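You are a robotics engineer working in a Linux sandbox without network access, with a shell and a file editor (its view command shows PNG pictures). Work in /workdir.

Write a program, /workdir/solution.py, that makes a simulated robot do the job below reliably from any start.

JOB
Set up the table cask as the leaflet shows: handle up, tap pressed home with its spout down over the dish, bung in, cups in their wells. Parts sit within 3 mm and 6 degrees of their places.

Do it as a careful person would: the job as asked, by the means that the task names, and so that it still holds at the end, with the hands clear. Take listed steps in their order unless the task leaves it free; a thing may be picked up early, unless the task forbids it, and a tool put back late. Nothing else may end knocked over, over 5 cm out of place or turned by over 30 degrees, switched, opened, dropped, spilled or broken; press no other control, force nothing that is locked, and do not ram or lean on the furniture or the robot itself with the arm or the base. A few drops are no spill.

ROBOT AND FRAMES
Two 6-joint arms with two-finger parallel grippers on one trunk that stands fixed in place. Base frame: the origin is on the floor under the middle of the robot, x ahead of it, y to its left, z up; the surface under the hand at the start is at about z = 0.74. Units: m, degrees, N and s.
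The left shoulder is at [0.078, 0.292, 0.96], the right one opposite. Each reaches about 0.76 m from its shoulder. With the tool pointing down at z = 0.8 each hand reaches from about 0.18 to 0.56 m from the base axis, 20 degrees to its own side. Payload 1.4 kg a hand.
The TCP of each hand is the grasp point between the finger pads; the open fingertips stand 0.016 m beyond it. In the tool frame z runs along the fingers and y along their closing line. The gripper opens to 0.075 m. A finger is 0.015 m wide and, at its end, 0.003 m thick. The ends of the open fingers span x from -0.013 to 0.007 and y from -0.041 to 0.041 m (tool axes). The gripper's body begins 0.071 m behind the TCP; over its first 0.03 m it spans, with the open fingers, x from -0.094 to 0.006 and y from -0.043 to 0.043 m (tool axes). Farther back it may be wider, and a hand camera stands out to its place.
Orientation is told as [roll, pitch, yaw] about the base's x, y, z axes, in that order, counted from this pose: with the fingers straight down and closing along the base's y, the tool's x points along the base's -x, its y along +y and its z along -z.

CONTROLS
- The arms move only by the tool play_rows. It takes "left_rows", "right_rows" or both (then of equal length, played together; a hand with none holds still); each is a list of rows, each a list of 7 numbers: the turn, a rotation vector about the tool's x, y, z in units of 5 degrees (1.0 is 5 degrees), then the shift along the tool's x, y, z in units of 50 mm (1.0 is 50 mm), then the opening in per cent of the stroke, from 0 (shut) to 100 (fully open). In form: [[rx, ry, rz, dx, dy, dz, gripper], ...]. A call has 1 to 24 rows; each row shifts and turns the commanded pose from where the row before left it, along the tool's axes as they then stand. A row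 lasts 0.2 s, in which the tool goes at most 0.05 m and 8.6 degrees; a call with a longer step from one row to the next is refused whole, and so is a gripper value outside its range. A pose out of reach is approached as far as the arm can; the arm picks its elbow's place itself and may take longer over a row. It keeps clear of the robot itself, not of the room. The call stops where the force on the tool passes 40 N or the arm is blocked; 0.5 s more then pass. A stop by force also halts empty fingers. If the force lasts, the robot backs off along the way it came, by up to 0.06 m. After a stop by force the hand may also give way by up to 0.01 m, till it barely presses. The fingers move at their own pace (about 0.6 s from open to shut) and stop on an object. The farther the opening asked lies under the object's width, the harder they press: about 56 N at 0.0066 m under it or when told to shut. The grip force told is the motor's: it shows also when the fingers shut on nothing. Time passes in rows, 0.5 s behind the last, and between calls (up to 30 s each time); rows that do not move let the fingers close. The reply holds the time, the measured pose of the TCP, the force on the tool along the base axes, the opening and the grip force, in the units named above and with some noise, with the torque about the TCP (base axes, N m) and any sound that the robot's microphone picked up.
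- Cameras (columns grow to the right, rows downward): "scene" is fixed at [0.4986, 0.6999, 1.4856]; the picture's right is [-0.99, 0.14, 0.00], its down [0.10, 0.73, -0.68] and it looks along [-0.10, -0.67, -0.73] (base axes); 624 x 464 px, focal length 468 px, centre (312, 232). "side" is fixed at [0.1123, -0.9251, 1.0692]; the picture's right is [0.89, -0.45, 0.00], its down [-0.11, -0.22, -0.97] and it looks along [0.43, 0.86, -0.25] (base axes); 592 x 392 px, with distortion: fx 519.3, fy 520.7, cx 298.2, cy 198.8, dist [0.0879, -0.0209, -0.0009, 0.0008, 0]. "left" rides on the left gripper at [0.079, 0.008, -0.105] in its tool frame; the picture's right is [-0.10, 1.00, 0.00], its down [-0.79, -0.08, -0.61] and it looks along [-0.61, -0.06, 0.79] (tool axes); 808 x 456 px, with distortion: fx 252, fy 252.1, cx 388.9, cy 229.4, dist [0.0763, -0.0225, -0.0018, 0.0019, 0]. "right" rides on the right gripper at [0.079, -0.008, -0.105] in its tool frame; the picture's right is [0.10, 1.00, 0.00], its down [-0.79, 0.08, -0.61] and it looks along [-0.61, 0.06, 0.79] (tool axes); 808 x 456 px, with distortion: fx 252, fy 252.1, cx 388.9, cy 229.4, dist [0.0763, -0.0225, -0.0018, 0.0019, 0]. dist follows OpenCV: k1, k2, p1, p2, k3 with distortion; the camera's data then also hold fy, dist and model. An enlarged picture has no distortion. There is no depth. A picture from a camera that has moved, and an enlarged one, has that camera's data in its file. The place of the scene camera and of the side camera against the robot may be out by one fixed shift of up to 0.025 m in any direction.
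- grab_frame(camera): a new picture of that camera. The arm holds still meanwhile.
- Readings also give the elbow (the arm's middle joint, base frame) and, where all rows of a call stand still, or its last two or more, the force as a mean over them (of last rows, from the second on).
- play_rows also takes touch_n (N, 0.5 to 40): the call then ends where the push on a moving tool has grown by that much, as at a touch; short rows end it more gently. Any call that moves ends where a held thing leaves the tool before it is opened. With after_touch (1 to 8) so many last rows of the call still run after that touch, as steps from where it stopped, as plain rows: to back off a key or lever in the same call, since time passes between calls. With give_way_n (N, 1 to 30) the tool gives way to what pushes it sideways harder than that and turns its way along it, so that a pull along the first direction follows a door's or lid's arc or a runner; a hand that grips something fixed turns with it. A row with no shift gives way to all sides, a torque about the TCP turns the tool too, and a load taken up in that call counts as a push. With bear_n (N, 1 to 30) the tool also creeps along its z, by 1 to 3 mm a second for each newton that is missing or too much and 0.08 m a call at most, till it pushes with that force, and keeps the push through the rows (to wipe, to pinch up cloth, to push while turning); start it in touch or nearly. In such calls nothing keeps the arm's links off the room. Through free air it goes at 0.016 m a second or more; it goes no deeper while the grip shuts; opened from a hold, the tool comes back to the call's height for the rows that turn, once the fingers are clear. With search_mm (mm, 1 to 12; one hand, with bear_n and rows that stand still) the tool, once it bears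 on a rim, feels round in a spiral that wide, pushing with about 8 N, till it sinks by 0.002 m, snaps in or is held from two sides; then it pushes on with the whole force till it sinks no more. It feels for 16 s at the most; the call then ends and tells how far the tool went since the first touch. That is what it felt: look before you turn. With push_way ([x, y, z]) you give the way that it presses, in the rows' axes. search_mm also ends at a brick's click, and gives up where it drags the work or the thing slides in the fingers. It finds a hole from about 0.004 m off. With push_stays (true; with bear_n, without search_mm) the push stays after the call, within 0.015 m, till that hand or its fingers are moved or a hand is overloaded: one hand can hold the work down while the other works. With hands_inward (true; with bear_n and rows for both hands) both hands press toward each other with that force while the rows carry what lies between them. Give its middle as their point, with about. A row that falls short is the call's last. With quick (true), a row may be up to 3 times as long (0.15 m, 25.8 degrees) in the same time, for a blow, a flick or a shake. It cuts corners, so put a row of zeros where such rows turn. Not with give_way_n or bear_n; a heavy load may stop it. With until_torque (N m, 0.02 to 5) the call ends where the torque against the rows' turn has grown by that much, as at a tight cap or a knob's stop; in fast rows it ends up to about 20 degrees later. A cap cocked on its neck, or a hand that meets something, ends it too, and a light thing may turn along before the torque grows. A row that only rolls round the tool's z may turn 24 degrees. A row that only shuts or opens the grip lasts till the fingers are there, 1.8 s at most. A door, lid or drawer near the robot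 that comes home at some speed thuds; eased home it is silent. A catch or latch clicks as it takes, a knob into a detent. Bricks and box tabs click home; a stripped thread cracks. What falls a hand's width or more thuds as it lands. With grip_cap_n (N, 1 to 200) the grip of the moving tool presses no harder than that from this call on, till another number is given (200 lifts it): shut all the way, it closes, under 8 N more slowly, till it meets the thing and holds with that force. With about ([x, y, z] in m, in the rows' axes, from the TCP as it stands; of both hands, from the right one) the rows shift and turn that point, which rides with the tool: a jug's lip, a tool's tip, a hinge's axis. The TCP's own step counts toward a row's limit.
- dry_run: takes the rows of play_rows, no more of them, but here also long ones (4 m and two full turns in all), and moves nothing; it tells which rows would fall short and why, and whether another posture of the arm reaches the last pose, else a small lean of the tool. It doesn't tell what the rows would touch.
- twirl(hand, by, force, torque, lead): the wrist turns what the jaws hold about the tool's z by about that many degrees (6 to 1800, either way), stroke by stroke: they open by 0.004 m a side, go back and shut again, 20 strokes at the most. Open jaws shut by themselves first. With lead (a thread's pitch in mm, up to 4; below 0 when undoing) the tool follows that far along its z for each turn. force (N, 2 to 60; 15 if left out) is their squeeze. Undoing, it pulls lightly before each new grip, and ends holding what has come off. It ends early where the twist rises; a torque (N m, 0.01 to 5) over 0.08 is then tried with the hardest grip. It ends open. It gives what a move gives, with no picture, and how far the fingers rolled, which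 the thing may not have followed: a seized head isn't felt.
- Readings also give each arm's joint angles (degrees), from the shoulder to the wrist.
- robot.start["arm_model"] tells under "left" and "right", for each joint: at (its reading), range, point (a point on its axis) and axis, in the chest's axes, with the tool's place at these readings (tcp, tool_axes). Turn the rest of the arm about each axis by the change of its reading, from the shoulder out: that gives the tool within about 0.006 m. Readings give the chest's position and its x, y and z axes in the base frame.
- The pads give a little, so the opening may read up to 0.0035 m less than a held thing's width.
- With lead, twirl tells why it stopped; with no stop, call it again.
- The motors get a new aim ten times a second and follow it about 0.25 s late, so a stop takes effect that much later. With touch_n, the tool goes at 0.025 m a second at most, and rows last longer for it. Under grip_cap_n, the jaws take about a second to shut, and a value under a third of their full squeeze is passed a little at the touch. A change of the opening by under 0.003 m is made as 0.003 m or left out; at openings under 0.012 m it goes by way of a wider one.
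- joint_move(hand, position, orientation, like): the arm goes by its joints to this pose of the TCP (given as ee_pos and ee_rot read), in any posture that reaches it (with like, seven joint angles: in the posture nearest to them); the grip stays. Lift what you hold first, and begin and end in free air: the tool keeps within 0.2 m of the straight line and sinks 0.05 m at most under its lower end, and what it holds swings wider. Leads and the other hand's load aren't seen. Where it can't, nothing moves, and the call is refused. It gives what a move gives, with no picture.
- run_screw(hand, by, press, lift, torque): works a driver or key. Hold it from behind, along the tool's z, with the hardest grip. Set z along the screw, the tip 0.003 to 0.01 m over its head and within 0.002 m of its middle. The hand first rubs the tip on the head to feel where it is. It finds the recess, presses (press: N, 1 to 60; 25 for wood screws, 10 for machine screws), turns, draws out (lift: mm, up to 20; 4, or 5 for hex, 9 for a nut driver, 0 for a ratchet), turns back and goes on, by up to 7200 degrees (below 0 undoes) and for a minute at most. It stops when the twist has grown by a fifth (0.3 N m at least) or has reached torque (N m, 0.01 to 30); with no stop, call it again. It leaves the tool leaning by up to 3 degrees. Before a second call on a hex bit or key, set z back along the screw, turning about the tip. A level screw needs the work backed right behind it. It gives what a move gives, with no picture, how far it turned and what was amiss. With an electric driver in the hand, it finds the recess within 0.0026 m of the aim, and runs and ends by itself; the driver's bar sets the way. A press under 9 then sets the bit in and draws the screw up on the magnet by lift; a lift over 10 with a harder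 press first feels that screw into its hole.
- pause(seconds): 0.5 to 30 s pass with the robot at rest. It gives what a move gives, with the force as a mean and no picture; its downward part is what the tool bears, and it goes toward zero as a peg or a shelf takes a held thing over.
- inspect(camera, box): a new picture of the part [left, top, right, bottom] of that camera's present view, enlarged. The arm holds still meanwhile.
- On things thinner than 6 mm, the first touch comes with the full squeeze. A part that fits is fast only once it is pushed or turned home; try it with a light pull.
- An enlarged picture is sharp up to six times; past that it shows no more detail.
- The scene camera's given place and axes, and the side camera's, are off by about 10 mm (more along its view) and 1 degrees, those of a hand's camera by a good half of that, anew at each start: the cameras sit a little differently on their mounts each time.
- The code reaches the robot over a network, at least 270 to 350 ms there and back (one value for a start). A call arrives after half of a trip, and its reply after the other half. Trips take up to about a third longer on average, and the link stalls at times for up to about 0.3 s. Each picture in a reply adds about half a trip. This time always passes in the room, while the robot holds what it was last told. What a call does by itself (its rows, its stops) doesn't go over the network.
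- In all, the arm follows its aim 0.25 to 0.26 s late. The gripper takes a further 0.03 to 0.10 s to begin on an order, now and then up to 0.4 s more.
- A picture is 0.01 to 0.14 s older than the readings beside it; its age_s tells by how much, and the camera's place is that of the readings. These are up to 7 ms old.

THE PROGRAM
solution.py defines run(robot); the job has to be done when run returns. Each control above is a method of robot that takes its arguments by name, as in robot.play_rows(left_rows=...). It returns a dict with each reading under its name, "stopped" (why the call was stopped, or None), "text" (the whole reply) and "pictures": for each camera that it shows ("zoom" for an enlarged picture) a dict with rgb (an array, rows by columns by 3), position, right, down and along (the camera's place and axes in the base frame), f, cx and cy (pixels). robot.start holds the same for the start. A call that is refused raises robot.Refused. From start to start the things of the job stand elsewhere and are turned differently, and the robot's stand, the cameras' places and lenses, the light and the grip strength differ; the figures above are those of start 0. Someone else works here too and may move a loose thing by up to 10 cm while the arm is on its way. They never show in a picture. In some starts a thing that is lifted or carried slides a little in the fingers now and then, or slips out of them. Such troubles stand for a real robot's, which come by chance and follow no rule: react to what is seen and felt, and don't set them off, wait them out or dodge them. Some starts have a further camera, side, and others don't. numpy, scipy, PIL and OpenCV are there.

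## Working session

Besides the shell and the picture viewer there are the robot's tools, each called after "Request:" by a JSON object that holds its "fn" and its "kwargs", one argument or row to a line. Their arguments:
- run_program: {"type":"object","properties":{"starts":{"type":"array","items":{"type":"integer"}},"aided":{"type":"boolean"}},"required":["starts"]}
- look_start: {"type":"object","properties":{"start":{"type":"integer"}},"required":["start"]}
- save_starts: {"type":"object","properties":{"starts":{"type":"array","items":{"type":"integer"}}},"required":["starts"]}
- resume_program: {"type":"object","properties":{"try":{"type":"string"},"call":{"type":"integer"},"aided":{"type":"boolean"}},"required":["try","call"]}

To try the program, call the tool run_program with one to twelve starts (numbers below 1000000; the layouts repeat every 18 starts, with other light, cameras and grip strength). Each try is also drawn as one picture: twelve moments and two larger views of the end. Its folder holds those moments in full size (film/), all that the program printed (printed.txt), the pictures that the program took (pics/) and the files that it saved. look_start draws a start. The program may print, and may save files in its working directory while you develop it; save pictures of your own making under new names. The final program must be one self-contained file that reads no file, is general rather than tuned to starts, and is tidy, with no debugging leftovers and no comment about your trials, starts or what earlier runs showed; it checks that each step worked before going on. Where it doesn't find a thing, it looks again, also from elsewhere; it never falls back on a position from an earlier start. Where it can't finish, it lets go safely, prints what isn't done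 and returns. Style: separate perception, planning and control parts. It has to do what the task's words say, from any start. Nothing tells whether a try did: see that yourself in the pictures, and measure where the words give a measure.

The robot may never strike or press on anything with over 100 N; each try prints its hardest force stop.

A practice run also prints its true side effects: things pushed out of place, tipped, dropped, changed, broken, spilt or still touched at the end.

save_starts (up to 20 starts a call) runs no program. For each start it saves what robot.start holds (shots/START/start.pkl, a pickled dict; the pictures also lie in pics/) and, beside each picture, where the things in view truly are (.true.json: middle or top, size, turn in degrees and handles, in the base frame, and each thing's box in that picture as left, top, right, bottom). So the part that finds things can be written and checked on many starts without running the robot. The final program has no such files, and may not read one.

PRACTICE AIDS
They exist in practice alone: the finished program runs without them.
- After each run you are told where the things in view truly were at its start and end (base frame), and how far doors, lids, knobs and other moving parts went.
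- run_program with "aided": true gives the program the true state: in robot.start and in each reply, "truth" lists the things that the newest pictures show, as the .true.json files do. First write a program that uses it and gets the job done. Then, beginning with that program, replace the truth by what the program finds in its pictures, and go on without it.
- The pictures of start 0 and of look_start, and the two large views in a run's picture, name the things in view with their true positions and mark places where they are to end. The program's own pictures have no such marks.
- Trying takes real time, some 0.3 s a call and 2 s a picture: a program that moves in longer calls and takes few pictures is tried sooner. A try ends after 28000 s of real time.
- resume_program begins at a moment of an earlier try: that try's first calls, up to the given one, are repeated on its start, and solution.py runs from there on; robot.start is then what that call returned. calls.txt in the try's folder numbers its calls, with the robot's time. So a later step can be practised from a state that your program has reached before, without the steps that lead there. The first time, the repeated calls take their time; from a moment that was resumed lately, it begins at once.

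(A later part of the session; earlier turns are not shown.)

View /tmp/m.jpg

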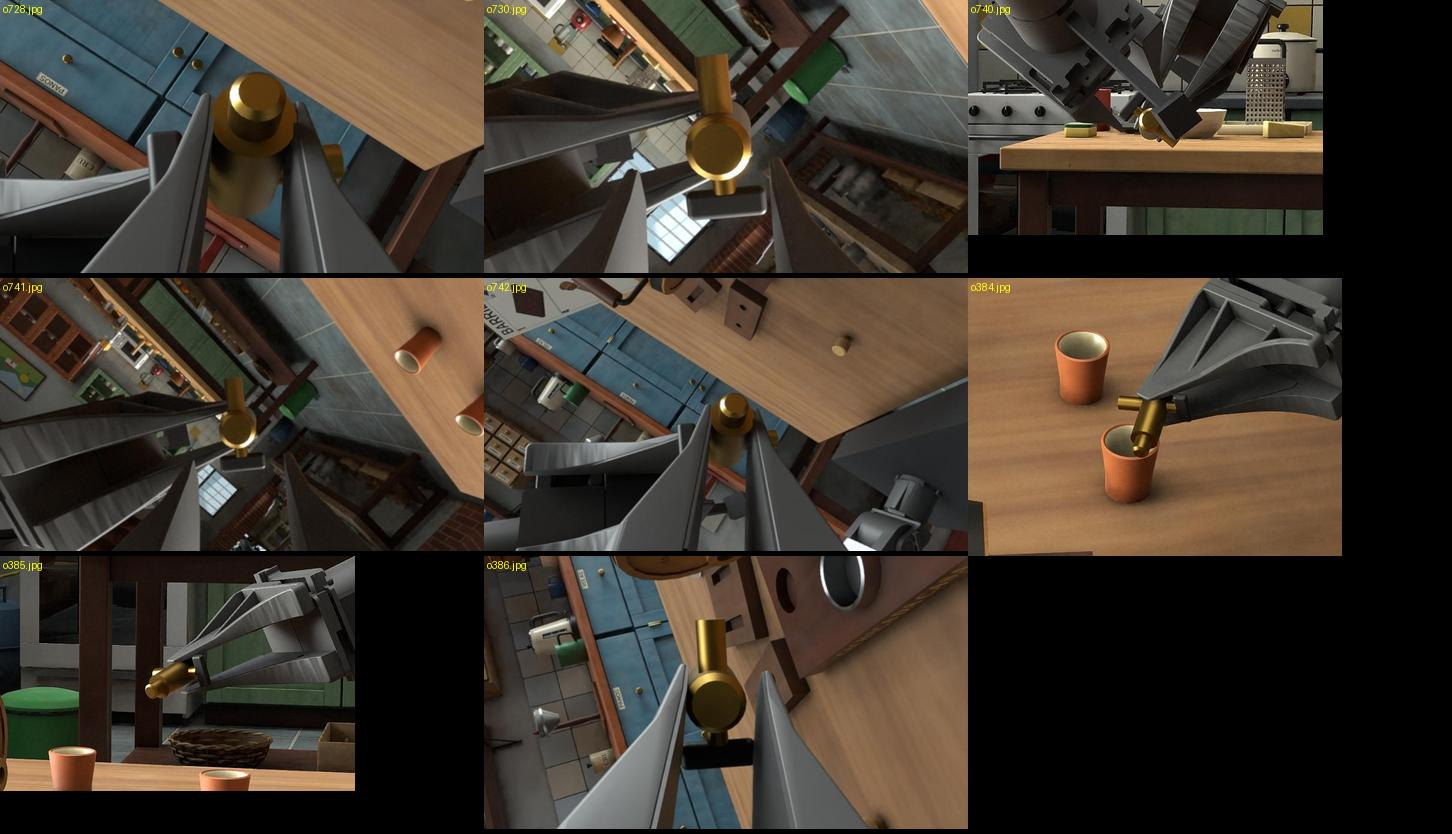

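```bash
cd /workdir && wc -l src/*
```

```text
   124 src/00_head.py
   147 src/05_mesh.py
   141 src/10_shapes.py
   121 src/20_robot.py
   260 src/30_edges.py
   411 src/40_world.py
   177 src/45_eyes.py
   278 src/50_finder.py
   163 src/60_space.py
   231 src/62_grasps.py
    69 src/63_seats.py
   293 src/64_plan.py
    89 src/66_tow.py
   280 src/70_arm.py
   297 src/74_hands.py
   259 src/80_job.py
  3340 total
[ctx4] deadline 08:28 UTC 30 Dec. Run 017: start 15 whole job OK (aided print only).
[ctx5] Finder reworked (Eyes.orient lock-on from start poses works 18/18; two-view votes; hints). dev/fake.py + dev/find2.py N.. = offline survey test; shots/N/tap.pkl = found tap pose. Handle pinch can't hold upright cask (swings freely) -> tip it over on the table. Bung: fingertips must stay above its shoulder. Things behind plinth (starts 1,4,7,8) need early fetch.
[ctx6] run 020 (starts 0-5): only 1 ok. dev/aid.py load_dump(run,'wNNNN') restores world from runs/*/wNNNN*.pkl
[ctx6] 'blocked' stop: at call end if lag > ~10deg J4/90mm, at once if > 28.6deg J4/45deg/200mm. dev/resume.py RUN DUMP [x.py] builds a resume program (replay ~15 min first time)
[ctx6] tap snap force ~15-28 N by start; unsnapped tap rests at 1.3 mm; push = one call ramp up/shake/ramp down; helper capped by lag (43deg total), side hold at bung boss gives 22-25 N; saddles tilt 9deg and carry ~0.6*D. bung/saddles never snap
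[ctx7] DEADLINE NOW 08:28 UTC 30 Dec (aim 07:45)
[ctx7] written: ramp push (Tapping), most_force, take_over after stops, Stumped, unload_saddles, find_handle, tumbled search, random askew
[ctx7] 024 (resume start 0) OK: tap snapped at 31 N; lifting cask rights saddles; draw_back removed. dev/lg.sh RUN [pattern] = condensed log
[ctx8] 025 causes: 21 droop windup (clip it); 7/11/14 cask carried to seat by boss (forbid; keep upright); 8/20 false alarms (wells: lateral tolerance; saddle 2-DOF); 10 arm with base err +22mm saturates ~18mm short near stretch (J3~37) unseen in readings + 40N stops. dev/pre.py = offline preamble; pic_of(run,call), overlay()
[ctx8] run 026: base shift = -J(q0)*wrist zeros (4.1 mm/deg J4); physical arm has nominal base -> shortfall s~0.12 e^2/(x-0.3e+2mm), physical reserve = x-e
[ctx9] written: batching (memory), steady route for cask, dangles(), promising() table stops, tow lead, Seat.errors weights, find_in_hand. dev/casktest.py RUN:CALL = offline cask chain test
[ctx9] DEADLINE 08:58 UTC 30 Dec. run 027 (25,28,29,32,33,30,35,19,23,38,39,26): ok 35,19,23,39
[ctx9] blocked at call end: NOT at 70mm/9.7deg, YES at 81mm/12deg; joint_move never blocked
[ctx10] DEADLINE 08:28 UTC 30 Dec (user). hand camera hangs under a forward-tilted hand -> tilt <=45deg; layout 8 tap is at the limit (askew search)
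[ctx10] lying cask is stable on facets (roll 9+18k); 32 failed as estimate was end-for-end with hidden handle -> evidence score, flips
```

```bash
cd /workdir && cat src/62_grasps.py
```

```text
# ======================================================================================
# Planning: grasps, and the moves that bring a thing to its seat
# ======================================================================================

JAW_ROOM = 8 * MM
BACK_OFF = 50 * MM
LIFT = 36 * MM


class Grasps:
    """Ways to hold a thing: poses of the tool in the thing's frame, widths of the jaws, costs,
    and the torques that they bear well."""

    def __init__(self, tools, widths, costs, holds):
        self.tools, self.widths = np.asarray(tools), np.asarray(widths)
        self.costs, self.holds = (np.broadcast_to(a, self.widths.shape) for a in (costs, holds))
        self.openings = np.minimum(self.widths + 2 * JAW_ROOM, STROKE)

    def __add__(self, other):
        return Grasps(*(np.concatenate([a, b]) for a, b in zip(self.arrays(), other.arrays())))

    def __getitem__(self, index):
        return Grasps(*(a[index] for a in self.arrays()))

    def arrays(self):
        return self.tools, self.widths, self.costs, self.holds


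def pinches(kind, point, across, widths, depth, best, cost, hold=0.2):
    """Grasps that close along across on a point, which lies depth beyond the TCP.

    All lengths are in millimetres. best is the direction that the fingers should rather point in.
    A grasp costs more if a small miss would bring the fingers onto another part of the thing.
    """
    tilts = np.arange(-180, 180, 9) * DEG
    pad = at(min(0, 0.45 * depth - 5), 0, depth)
    flips = spin(Z, np.array([0] if kind.round else [0, np.pi]))
    square = frame(best - across * (across @ best), across, np.array(point) * MM)
    tools = (square @ spin(Y, tilts)[:, None] @ flips @ inverse(pad)).reshape(-1, 4, 4)
    gap = body_gap(kind.solids, np.eye(4))
    found = np.full(len(tools), np.nan)
    for width in np.arange(widths[-1], widths[0] - 0.1, -1) * MM:
        found[hand_gap(gap, tools, width) > -0.6 * MM] = width
    costs = cost + 0.5 * np.repeat(tilts, len(flips)) ** 2
    grasps = Grasps(tools, found, costs, hold)[np.isfinite(found)]
    snags = -np.min([hand_gap(gap, grasps.tools @ at(*miss), grasps.widths)
                     for miss in ((2.5, 0, 0), (-2.5, 0, 0), (0, 0, 2))], 0)
    grasps.costs = grasps.costs + np.maximum(snags / MM - 0.9, 0)
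    return grasps[hand_gap(gap, grasps.tools, grasps.openings) > 1.6 * MM]


def about_z(degrees):
    return turn(Z * degrees * DEG) @ X


@functools.cache
def cask_holds():
    """Grasps by which a hand holds the seated cask against the tap."""
    rows = [((0, y, 32), turn(Y * a * DEG) @ X, [24], 11, -Y, (y - 56) / 5)
            for y in (57, 59, 61) for a in range(0, 180, 15)]
    rows += [((0, 82, z), about_z(a), [15.6], 4, turn(Z * a * DEG) @ -Y, 5 + abs(a) / 30 + (z - 78) / 10)
             for z in (78, 86) for a in (-45, -30, -15, 0, 15, 30, 45)]
    return functools.reduce(Grasps.__add__, (pinches(CASK, *row) for row in rows))


@functools.cache
def rolled_cask_grasps():
    """Grasps from beside the handle, for a cask that has rolled over."""
    rows = [((0, 82, 84), about_z(a), [15.6], 9, turn(Z * a * DEG) @ -Y, abs(a) / 25)
            for a in (*range(-120, -44, 15), *range(45, 121, 15))]
    return functools.reduce(Grasps.__add__, (pinches(CASK, *row) for row in rows))


@functools.cache
def tow_grasps(kind):
    """Grasps by which a hand slides the plinth, or the rack by one of its saddles."""
    if kind is SADDLE:
        rows = [((x, 0, z), turn(X * a * DEG) @ Y, [12, 22], 7, -Z, abs(a) / 3 + x / 50)
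                for x, z in ((0, 36), (26, 44)) for a in range(-20, 21, 5)]
        return functools.reduce(Grasps.__add__, (pinches(SADDLE, *row) for row in rows))
    walls = [((np.sign(x) * 123, y), X, 1) for x, y in CUP_WELLS] + [((0, -103.7), Y, 0)]
    tools = [at(*point, PLINTH_TOP - 7.5) @ frame(-Z, side * across) @ spin(Y, tilt * DEG) @ at(-1, 0, -15)
             for point, across, _ in walls for side in (1, -1) for tilt in (-20, -10, 0, 10, 20)]
    return Grasps(tools, np.full(len(tools), 13.5 * MM), np.repeat([wall[2] for wall in walls], 10), 1)


@functools.cache
def grasps_of(kind):
    rows = {
        SADDLE: [((x, 0, z), Y, [12], depth, -Z, cost) for x, z, depth, cost in (
            (0, 33, 4, 0), (26, 41, 4, 0.3), (41, 58, 4, 0.8), (45, 65, 9, 1.5))]
        + [((0, 0, 17), Z, [54], 10, Y, 3)],
        CASK: [((0, 82, z), about_z(a), [15.6], 4, turn(Z * a * DEG) @ -(Y + Z), abs(a) / 40 + (z - 80) / 40)
               for z in (82, 92, 102) for a in (-30, -15, 0, 15, 30)]
        + [((0, -20, z), about_z(a), [24], 11, -Z, (z - 146) / 3 + 3 * about_z(a)[0] ** 2, 0.05)
           for z in (146, 147.5, 149) for a in range(0, 180, 15)],
        TAP: [((0, 0, z), about_z(a), [18], depth, -Z, depth / 8)
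              for z in (10, 13) for depth in (7, 9.5) for a in (30, 45, 60, 80, 100, 120, 135, 150)]
        + [((0, y, 34), about_z(a), [18], depth, -Z, abs(a) / 30 - y / 8)
           for y, depth in ((0, 6), (0, 9), (-3, 8)) for a in (-30, -15, 0, 15, 30)]
        + [((x, 19, 28), Z, [4.3], 11, -Y, 0.5) for x in (-8, 0, 8)]
        + [((0, 0, 37), about_z(a), [18], 11, -Z, 3) for a in (80, 100)]
        + [((0, -0.6, 28), about_z(a), [47, 49], 11, -Z, 3) for a in (80, 90, 100)]
        + [((0, 0, 14.5), Z, [51], 9, -Y, 1.5)],
        DISH: [((0, 0, 18), X, [48], 10, -Z, 0), ((0, 0, 11), X, [48], 7, -Z, 0.5)],
        CUP: [((0, 0, z), X, [40, 45], depth, -Z, cost) for z, depth, cost in ((40, 3, 0), (42, 8, 0.3), (43, 11, 1.5))],
        BUNG: [((0, 0, z), X, [22], depth, -Z, cost) for z, depth, cost in ((23, 9, 0), (24.5, 11, 1))]
        + [((0, 0, 5), X, [12.5], 11, Z, 1)],
    }[kind]
    return functools.reduce(Grasps.__add__, (pinches(kind, *row) for row in rows))


def clear_of(grasps, thing, riders):
    """The grasps of a thing that keep off what it bears."""
    for rider in riders:
        gap = body_gap(rider.kind.solids, inverse(thing.T) @ rider.T)
        grasps = grasps[hand_gap(gap, grasps.tools, grasps.openings) > 3 * MM]
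    return grasps


def askew(space, thing, grasps, rng, count=20000):
    """The grasps, turned a little, that best fit into an arm's space; each round varies the best of the last.

    The thing turns to suit as the jaws shut.
    """
    kind, grasps = thing.kind, grasps[rng.integers(len(grasps.costs), size=count)]
    square = thing.T @ kind.same[rng.integers(len(kind.same), size=count)] @ grasps.tools @ shift(PAD)
    changes = rng.uniform(-1, 1, (count, 4)) * rng.uniform(0.2, 1, (count, 4))
    for jolt in (0.4, 0.25, 0.12, 0):
        leans = turn(changes[:, :3] * 28 * DEG)
        tools = shift(abs(changes[:, 3:]) * 1.5 * MM * Z) @ square @ pose(leans) @ shift(-PAD)
        off = np.arccos(leans[:, 1, 1]) / (24 * DEG)
        turned = Grasps(inverse(thing.T) @ tools, grasps.widths + 5 * MM * off, grasps.costs + 1 + 8 * off, grasps.holds)
        q = space.limb.solve(tools)
        margins = space.limb.margin(q)
        k = np.flatnonzero((margins > -4 * DEG) & (tools[:, 2, 2] < -0.2))
        gaps = np.minimum(space.clearance(q[k], turned.openings[k]),
                          hand_gap(body_gap(kind.solids, thing.T), tools[k], turned.openings[k]))
        lack = np.maximum(2 - gaps / MM, 0) + 2 * np.maximum(0.5 - margins[k] / DEG, 0)
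        k = k[np.argsort(turned.costs[k] + effort(q[k], np.maximum(margins[k], 0), gaps) + 3 * lack)]
        k = k[distinct(tools[k], np.eye(3) * 0.1, (0.5 + 3 * jolt) * 10 * MM, 40)]
        if not jolt or not len(k):
            return turned[k]
        k = np.repeat(k, 50)
        grasps, square, changes = grasps[k], square[k], changes[k]
        jolts = jolt * rng.normal(size=changes.shape) * (np.arange(len(k)) % 50 > 0)[:, None]
        changes = np.clip(changes + jolts, -1, 1)


def effort(q, margins, gaps):
    """The cost of working at joint angles so near to their limits and to other things."""
    return (10 / (1 + margins / (2 * DEG)) + 0.4 * np.sum(q[:, 3:] ** 2 * [0.3, 1, 0.3], 1)
            + 8 * MM / np.maximum(gaps, 1.2 * MM))


def tips_over(kind, T, grasp):
    """Whether this is the upright cask held by its handle, which would swing in the jaws if lifted."""
    return (kind is CASK and T[2, 2] > 0.9) & (grasp[..., 1, 3] > 45 * MM)


def dangles(kind, T, grasp):
    """Whether this is the cask held by its tap boss, which bears it only while it hangs upright."""
    return (kind is CASK and T[2, 2] < 0.9) & (grasp[..., 1, 3] < 10 * MM)


def tipping_poses():
    """Poses, from its upright one, of the cask that is tipped over on the table and then lifted."""
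    turns = at(0, 0, 70) @ spin(X, np.linspace(9, 72, 8) * DEG) @ at(0, 0, -70)
    poses = shift(np.outer(2 * MM - apply(turns, CASK.points)[..., 2].min(1), Z)) @ turns
    return np.r_[poses, [shift(Z * LIFT) @ poses[-1]]]


TIPPING = tipping_poses()


def rate(space, tools, openings, costs, least=1.2 * MM, own_gap=None):
    """The costs, raised to those of having the tool at these poses with more than the least gaps."""
    costs, openings, least = (np.array(np.broadcast_to(a, len(tools)), float) for a in (costs, openings, least))
    k = np.flatnonzero(np.isfinite(costs))
    q = space.limb.solve(tools[k])
    margins = space.limb.margin(q)
    costs[k[margins <= 0]] = np.inf
    k, q, margins = k[margins > 0], q[margins > 0], margins[margins > 0]
    if len(k):
        gaps = space.clearance(q, openings[k])
        if own_gap:
            gaps = np.minimum(gaps, hand_gap(own_gap, tools[k], openings[k]))
        costs[k] = np.maximum(costs[k], np.where(gaps > least[k], effort(q, margins, gaps), np.inf))
    return costs


class Stations:
    """For each grasp, the best way for one arm to take or leave a thing at the pose T.

    The thing comes and goes along up. The open hand comes and goes along ways. costs are infinite
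    where there is no way. held is the grasp that the arm has already, which may come closer to things.
    """

    def __init__(self, space, kind, T, grasps, up=Z, held=None, lift=LIFT):
        def each(values):
            return np.tile(values, len(kind.same))

        count = len(grasps.costs)
        tools = ((T @ kind.same)[:, None] @ grasps.tools).reshape(-1, 4, 4)
        openings, widths = each(grasps.openings), each(grasps.widths)
        least = each(np.where(np.arange(count) == held, -0.5 * MM, 1.2 * MM))
        costs = rate(space, tools, openings, each(np.where(dangles(kind, T, grasps.tools), np.inf, 0)), least)
        for share in (1, 0.5):
            costs = rate(space, shift(up * lift * share) @ tools, widths, costs, least)
        levers = norm((apply(T, kind.middle) - tools[:, :3, 3])[:, :2])
        tipped = each(tips_over(kind, T, grasps.tools))
        if tipped.any():
            if space.solid_gap(T @ TIPPING[2::2], kind.points).min() < 6 * MM:
                costs[tipped] = np.inf
            for tilted in T @ TIPPING[2::2]:
                costs[tipped] = rate(space, tilted @ grasps.tools[tipped], widths[tipped], costs[tipped], least[tipped])
            levers[tipped] = 0
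        ways = np.zeros((len(tools), 3))
        best = np.full(len(tools), np.inf)
        for rise in (0, 1, 9):
            way = unit(rise * Z - tools[:, :3, 2])
            tried = np.where(costs + 0.1 * rise ** 0.5 < best - 0.2, costs + 0.1 * rise ** 0.5, np.inf)
            for share in (1, 0.5, 0.25):
                tried = rate(space, shift(way * BACK_OFF * share) @ tools, openings, tried, least,
                             body_gap(kind.solids, T))
            ways[tried < best], best = way[tried < best], np.minimum(tried, best)
        best += (levers * kind.mass * norm(GRAVITY) / each(grasps.holds)) ** 2
        pick = best.reshape(-1, count).argmin(0) * count + np.arange(count)
        self.tools, self.ways, self.costs = tools[pick], ways[pick], best[pick]
```

```bash
cd /workdir && cat src/10_shapes.py && cat src/20_robot.py
```

```text
# ======================================================================================
# The kit: shapes of its parts (in millimetres) and where the leaflet puts them
# ======================================================================================

class Kind:
    """What all things of one kind have in common.

    pieces are meshes whose hulls make up the solid. rests are the poses in which the thing can
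    lie on a level face at height zero, and stands those in which it may be put down. copies is how
    many turns about its z leave it the same.
    """

    def __init__(self, name, mesh, pieces=None, rests=(np.eye(4),), stands=None, copies=1, mass=0.0):
        self.name, self.mesh, self.mass = name, mesh, mass
        self.rests, self.stands = rests, stands or rests
        self.solids = [Solid(piece.triangles) for piece in pieces or [mesh]]
        self.round = copies > 2
        self.same = spin(Z, np.arange(copies) * 2 * np.pi / copies)
        corners = mesh.triangles.reshape(-1, 3)
        self.middle = (corners.min(0) + corners.max(0)) / 2
        self.radius = norm(corners - self.middle).max()
        self.points = surface_points(mesh, np.clip(self.radius / 4, 6 * MM, 18 * MM))


def lying(mesh, up):
    """The rest of a mesh on that face of its hull whose inner normal is nearest to up."""
    faces = ConvexHull(mesh.triangles.reshape(-1, 3)).equations
    face = faces[np.argmin(faces[:, :3] @ unit(up))]
    return shift(0, 0, -face[3]) @ pose(swing(-face[:3], Z))


PLINTH_TOP = 24
WELL_DEPTH = 11
CUP_WELLS = [(98, 50), (-98, 50), (98, -40), (-98, -40)]
DISH_WELL = (0, -73)
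SLOTS = [(0, 77), (0, -7)]
RACK_TOP = 17
RACK_SLOTS = [(0, 30), (0, -30)]
BLOCK_TOP = 20
BLOCK_HOLES = [(-30, 0, 5.8), (30, 0, 6.7)]


def plinth_kind():
    body = box((-130, -110, 0), (130, 110, PLINTH_TOP))
    rims = [circle(*well, 18.85) for well in CUP_WELLS] + [circle(*DISH_WELL, 24.9)]
    rims += [rectangle(*slot, 70.3, 12.4) for slot in SLOTS]
    return Kind('plinth', sum((mark(rim, PLINTH_TOP) for rim in rims), body))


def block_kind():
    body = box((-60, -30, 0), (60, 30, BLOCK_TOP))
    return Kind('tap block', sum((mark(circle(*hole), BLOCK_TOP) for hole in BLOCK_HOLES), body))


def saddle_kind():
    """The origin is in the middle of the shoulders; the tenon points down."""
    def both_sides(half):
        return half + [(-x, z) for x, z in half[::-1]]

    horn = [(44, 29.8), (54, 73.7), (44, 73.7), (14, 43.8)]
    foot = [(50, 0), (50, 11.7), (44, 29.8)]
    mesh = plate(both_sides([(35, -10), (35, 0)] + foot + horn[1:]), -5.8, 5.8, hub=(0, 5))
    pieces = [both_sides(foot + horn[-1:]), horn, both_sides(horn)[4:], both_sides([(35, -10), (35, 0)])]
    return Kind('saddle', mesh, [plate(piece, -6, 6) for piece in pieces],
                [lying(mesh, Y), lying(mesh, Z)], [lying(mesh, Z)], copies=2, mass=0.04)


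def cask_kind():
    """The origin is in the middle of the blind head; z points to the tap, y to the handle."""
    low = [(43.9, 0), (44.7, 1.75), (46.9, 14), (49.9, 32), (51.7, 50), (52.4, 58)]
    staves = low + [(51.85, 70)] + [(r, 140 - z) for r, z in low[::-1]]
    body = lathe([(0, 2), (38, 2), (38, 0)] + staves + [(38, 140), (38, 138), (0, 138)], 20,
                 (2, 4, 5, 7, 8, 10, 11, 13, 14, 16), round_=False)
    tap_boss = rod((0, -20, 137), (0, -20, 152), 12, 24, (2,)) + mark(circle(0, -20, 5.8, 20), 152)
    bung_boss = rod((0, 0, 40), (0, 0, 63), 12, 24, (2,)) + mark(circle(0, 0, 6.4, 20), 63)
    handle = [rod((0, 82, 70), (0, 82, 114), 7.8)]
    handle += [rod((0, 40, z), (0, 77, z), 2.75, 12, ()) for z in (62, 122)]
    handle += [rod((0, 77, z), (0, 82, end), 2.75, 8, ()).blank() for z, end in ((62, 70), (122, 114))]
    pieces = [body, tap_boss, bung_boss.moved(shift(0, 0, 32 * MM) @ spin(X, -90 * DEG))] + handle
    mesh = sum(pieces[1:], body)
    rests, stands = ([np.eye(4), *shift(0, 0, 51.75 * MM) @ spin(X, 90 * DEG) @ spin(Z, np.array(rolls) * DEG)]
                     for rolls in ((9, -63, 63, -117, 117), range(-63, 64, 18)))
    return Kind('cask', mesh, pieces, rests, stands, mass=0.3)


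def tap_kind():
    """The origin is at the shoulder; z points to the front, y to the key."""
    key = plate([(11.8, 27), (11.8, 29), (10.6, 30.1), (-10.6, 30.1), (-11.8, 29), (-11.8, 27),
                 (-10.6, 25.8), (10.6, 25.8)], 14.3, 22.7)
    key.crease[:] = False
    barrel = lathe([(0, -11), (3.95, -11), (5.46, -9.5), (5.46, 0), (8.95, 0), (8.95, 38), (7, 40), (0, 40)],
                   24, (1, 3, 4, 6))
    rest = [rod((0, 0, 28), (0, -24, 28), 4, 16), rod((0, 0, 28), (0, 15.3, 28), 3.5, 16), key]
    mesh = sum(rest, barrel)
    pieces = [rod((0, 0, -11), (0, 0, 0), 5.5, 12), rod((0, 0, 0), (0, 0, 40), 9, 12)] + rest
    sides = [shift(0, 0, 9 * MM) @ pose(swing((x, 0.2, 0), Z)) for x in (0.98, -0.98)]
    return Kind('tap', mesh, pieces, sides + [lying(mesh, -Z)], sides, mass=0.06)


def turned_kind(name, profile, creases, side, mass, pieces=None):
    mesh = lathe(profile, 32, creases)
    rests = [lying(mesh, up) for up in (Z, -Z, side)]
    return Kind(name, mesh, pieces or [lathe(profile, 16)], rests, rests[:1], 60, mass)


def leaflet_kind():
    """The origin is in the middle of the sheet's foot; the sheet leans back towards x."""
    sheet = box((0, -210, 0), (2, 210, 303)).moved(shift(0, 0, 2 * MM) @ spin(Y, 29.3 * DEG))
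    return Kind('leaflet', sheet + box((0, -210, 0), (191, 210, 2)))


PLINTH = plinth_kind()
RACK = Kind('saddle rack', box((-60, -55, 0), (60, 55, RACK_TOP)), copies=2)
BLOCK = block_kind()
LEAFLET = leaflet_kind()
SADDLE = saddle_kind()
CASK = cask_kind()
TAP = tap_kind()
DISH = turned_kind('dish', [(0, 0), (24, 0), (24, 22), (20.8, 22), (20.8, 3), (0, 3)], (1, 2, 3), X, 0.03)
CUP = turned_kind('cup', [(0, 0), (17.1, 0), (18.15, 17), (20.2, 33), (22, 46), (18.9, 46), (15, 4), (0, 4)],
                  (1, 4, 5), (1, 0, 0.1), 0.03)
BUNG = turned_kind('bung', [(0, 0), (4.85, 0), (6.25, 1.4), (6.25, 11), (11, 11), (11, 27), (9, 29), (0, 29)],
                   (1, 3, 4, 5, 6), X, 0.01, [rod((0, 0, 0), (0, 0, 11), 6.25), rod((0, 0, 11), (0, 0, 29), 11)])


FLAT_TOPS = {PLINTH: PLINTH_TOP * MM, RACK: RACK_TOP * MM, BLOCK: BLOCK_TOP * MM}


def at(*millimetres):
    return shift(np.array(millimetres) * MM)


RACK_SEATS = [at(*slot, RACK_TOP) for slot in RACK_SLOTS]
SADDLE_SEATS = [at(*slot, PLINTH_TOP) for slot in SLOTS]
DISH_SEAT = at(*DISH_WELL, PLINTH_TOP - WELL_DEPTH)
CUP_SEATS = [at(*well, PLINTH_TOP - WELL_DEPTH) for well in CUP_WELLS]
CASK_SEAT = at(0, 105, PLINTH_TOP + 100) @ spin(X, 90 * DEG)
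TAP_SEAT = at(0, -20, 152)
BUNG_SEAT = at(0, 52, 32) @ spin(X, -90 * DEG)


# ======================================================================================
# The robot's model
# ======================================================================================

JOINT_AXES = np.array([Z, Y, Y, Y, X, Z])
JOINT_STEPS = np.array([(0, 0, 0), (20, 0, 0), (0, 0, 264), (-60, 0, 245), (0, 0, 74), (0, 0, 0)]) * MM
TOOL_STEP = at(44, 0, 166.3)
JOINT_LOW = np.array([-140, -86, 19, -87, -82, -117]) * DEG
JOINT_HIGH = np.array([140, 116, 173, 87, 82, 117]) * DEG
LINK_MASSES = [(1, 1.24, (0, 0, 0.13)), (2, 0.85, (-0.054, 0, 0.12)), (3, 0.46, (0, 0, 0.054)),
               (4, 0.35, (0.03, 0, 0)), (5, 0.6, (0, 0, 0.07))]
STIFFNESS = np.array([80, 80, 80, 10, 10, 10])
GRAVITY = -9.81 * Z
STROKE = 75 * MM
FINGERTIP = 15 * MM
PAD = 9 * MM * Z


def link_frames(q):
    """Frames of the six links and of the tool, from the arm's base; q may be a stack."""
    frames = [np.eye(4)]
    for axis, step, angle in zip(JOINT_AXES, JOINT_STEPS, np.moveaxis(q, -1, 0)):
        frames.append(frames[-1] @ pose(turn(np.multiply.outer(angle, axis)), step))
    return np.stack(frames[1:] + [frames[-1] @ TOOL_STEP], -3)


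def joint_angles(tool):
    """Joint angles, elbow up, for a tool pose from the arm's base; NaN where it is too far."""
    R = tool[..., :3, :3]
    wrist = tool[..., :3, 3] - R @ TOOL_STEP[:3, 3]
    heading = np.arctan2(wrist[..., 1], wrist[..., 0])
    M = turn(np.multiply.outer(-heading, Z)) @ R
    pitch = np.arctan2(M[..., 0, 2], M[..., 2, 2]) % (2 * np.pi)
    upper, fore, short = norm(JOINT_STEPS[2:5])
    out = norm(wrist[..., :2]) - JOINT_STEPS[1, 0] - short * np.sin(pitch)
    up = wrist[..., 2] - short * np.cos(pitch)
    cosine = (out ** 2 + up ** 2 - upper ** 2 - fore ** 2) / (2 * upper * fore)
    bend = np.arccos(np.where(abs(cosine) <= 1, cosine, np.nan))
    shoulder = np.arctan2(out, up) - np.arctan2(fore * np.sin(bend), upper + fore * np.cos(bend))
    elbow = bend + np.arctan2(-JOINT_STEPS[3, 0], JOINT_STEPS[3, 2])
    return np.stack([heading, shoulder, elbow, pitch - shoulder - elbow,
                     -np.arcsin(np.clip(M[..., 1, 2], -1, 1)), np.arctan2(M[..., 1, 0], M[..., 1, 1])], -1)


def jacobian(frames, point):
    """Shift of a point of the hand and turn of the hand for each joint, in the frames' axes."""
    axes = np.einsum('...jab,jb->...ja', frames[..., :6, :3, :3], JOINT_AXES)
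    levers = np.asarray(point)[..., None, :] - frames[..., :6, :3, 3]
    return np.swapaxes(np.concatenate([np.cross(axes, levers), axes], -1), -1, -2)


def joint_torques(frames, point, force):
    """Torques that a force on a point of the hand puts on the joints."""
    return np.einsum('...ij,...i->...j', jacobian(frames, point)[..., :3, :], force)


def own_weight(frames):
    torques = 0
    for link, mass, centre in LINK_MASSES:
        point = frames[..., link, :3, :3] @ centre + frames[..., link, :3, 3]
        torques = torques + joint_torques(frames, point, mass * GRAVITY) * (np.arange(6) <= link)
    return torques


# A finger's sections in the tool's frame: z, its x range, its y range beyond half the opening.
FINGER = np.array([(-66, -94, 7, 4, 24), (-58, -94, 7, 4, 24), (-51.7, -75, 6.7, 3.3, 23.8),
                   (-43.3, -56.5, 6.5, 2.8, 20.7), (-12, -29.3, 6.5, 0.8, 7.5),
                   (5, -14, 6.3, 0, 4.5), (14.9, -4.2, 6.4, 0, 2.7)])
CARRIAGE = box((-94, -48, -87), (7, 48, -58)).blank()


def finger_mesh(opening, sections=FINGER):
    """Both fingers, with a crease along the inner edge that faces the hand's camera."""
    half = opening / 2 / MM
    meshes = []
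    for side, crease in ((1, 1), (-1, 2)):
        rings = []
        for z, x0, x1, inner, outer in sections:
            y0, y1 = sorted([side * (half + inner), side * (half + outer)])
            rings.append([(x0, y0, z), (x1, y0, z), (x1, y1, z), (x0, y1, z)])
        meshes.append(loft(rings))
        meshes[-1].crease[crease:-4:4] = True
    return meshes[0] + meshes[1]


def finger_points():
    """Points on the faces of each finger of a shut hand."""
    points = []
    for z in (15, 11, 6, 1, -5, -11, -17, -23, -30, -37, -44, -51, -58):
        x0, x1, inner, outer = (np.interp(z, FINGER[:, 0], column) for column in FINGER.T[1:])
        count = 2 + int((x1 - x0) / (6 + (15 - z) / 20))
        points += [(x, y, z) for x in np.linspace(x0, x1, count) for y in (inner, outer)]
    return {side: np.array(points) * [MM, side * MM, MM] for side in (1, -1)}


FINGER_POINTS = finger_points()

# Balls (x, y, z, radius) that cover the arm, for each of its frames.
ARM_BALLS = {
    1: [(0, 0, z, 48 if z in (0, 264) else 38) for z in range(0, 265, 44)],
    2: [(-35, 0, 20, 42)] + [(-60, 0, z, 36) for z in range(45, 246, 40)],
    3: [(0, 0, 0, 44), (-57, 0, 74, 40), (-30, 0, 45, 36), (25, 0, 55, 28)],
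    4: [(0, 0, 0, 38), (0, 0, 30, 35)],
    6: [(-44, 0, -105, 35), (-88, 0, -100, 22)]
       + [(x, 0, -118, 11) for x in (0, 20, 40, 60)]
       + [(x, y, z, 6) for x, z in ((98.5, -118.5), (90.3, -108), (79, -116.5), (87.3, -127.3)) for y in (-15, 0, 15)]
       + [(x, y, -75, 15) for x in (-84, -58, -30, -4) for y in (-37, -13, 13, 37)],
}
ARM_BALLS = {link: np.array(balls) * MM for link, balls in ARM_BALLS.items()}
BALL_RADII = np.concatenate([balls[:, 3] for balls in ARM_BALLS.values()])
BALL_LINKS = np.array([link for link, balls in ARM_BALLS.items() for _ in balls])
SLAB = box((-90, -450, 790), (170, 450, 856))
TRUNK = Kind('trunk', SLAB, [SLAB, rod((0, 0, 800), (0, 0, 1700), 45, 12)]
             + [rod((60, y, 800), (60, y, 890), 55, 12) for y in (-300, 300)])


def ball_centres(frames):
    return np.concatenate([apply(frames[..., link, :, :], balls[:, :3])
                           for link, balls in ARM_BALLS.items()], -2)
```

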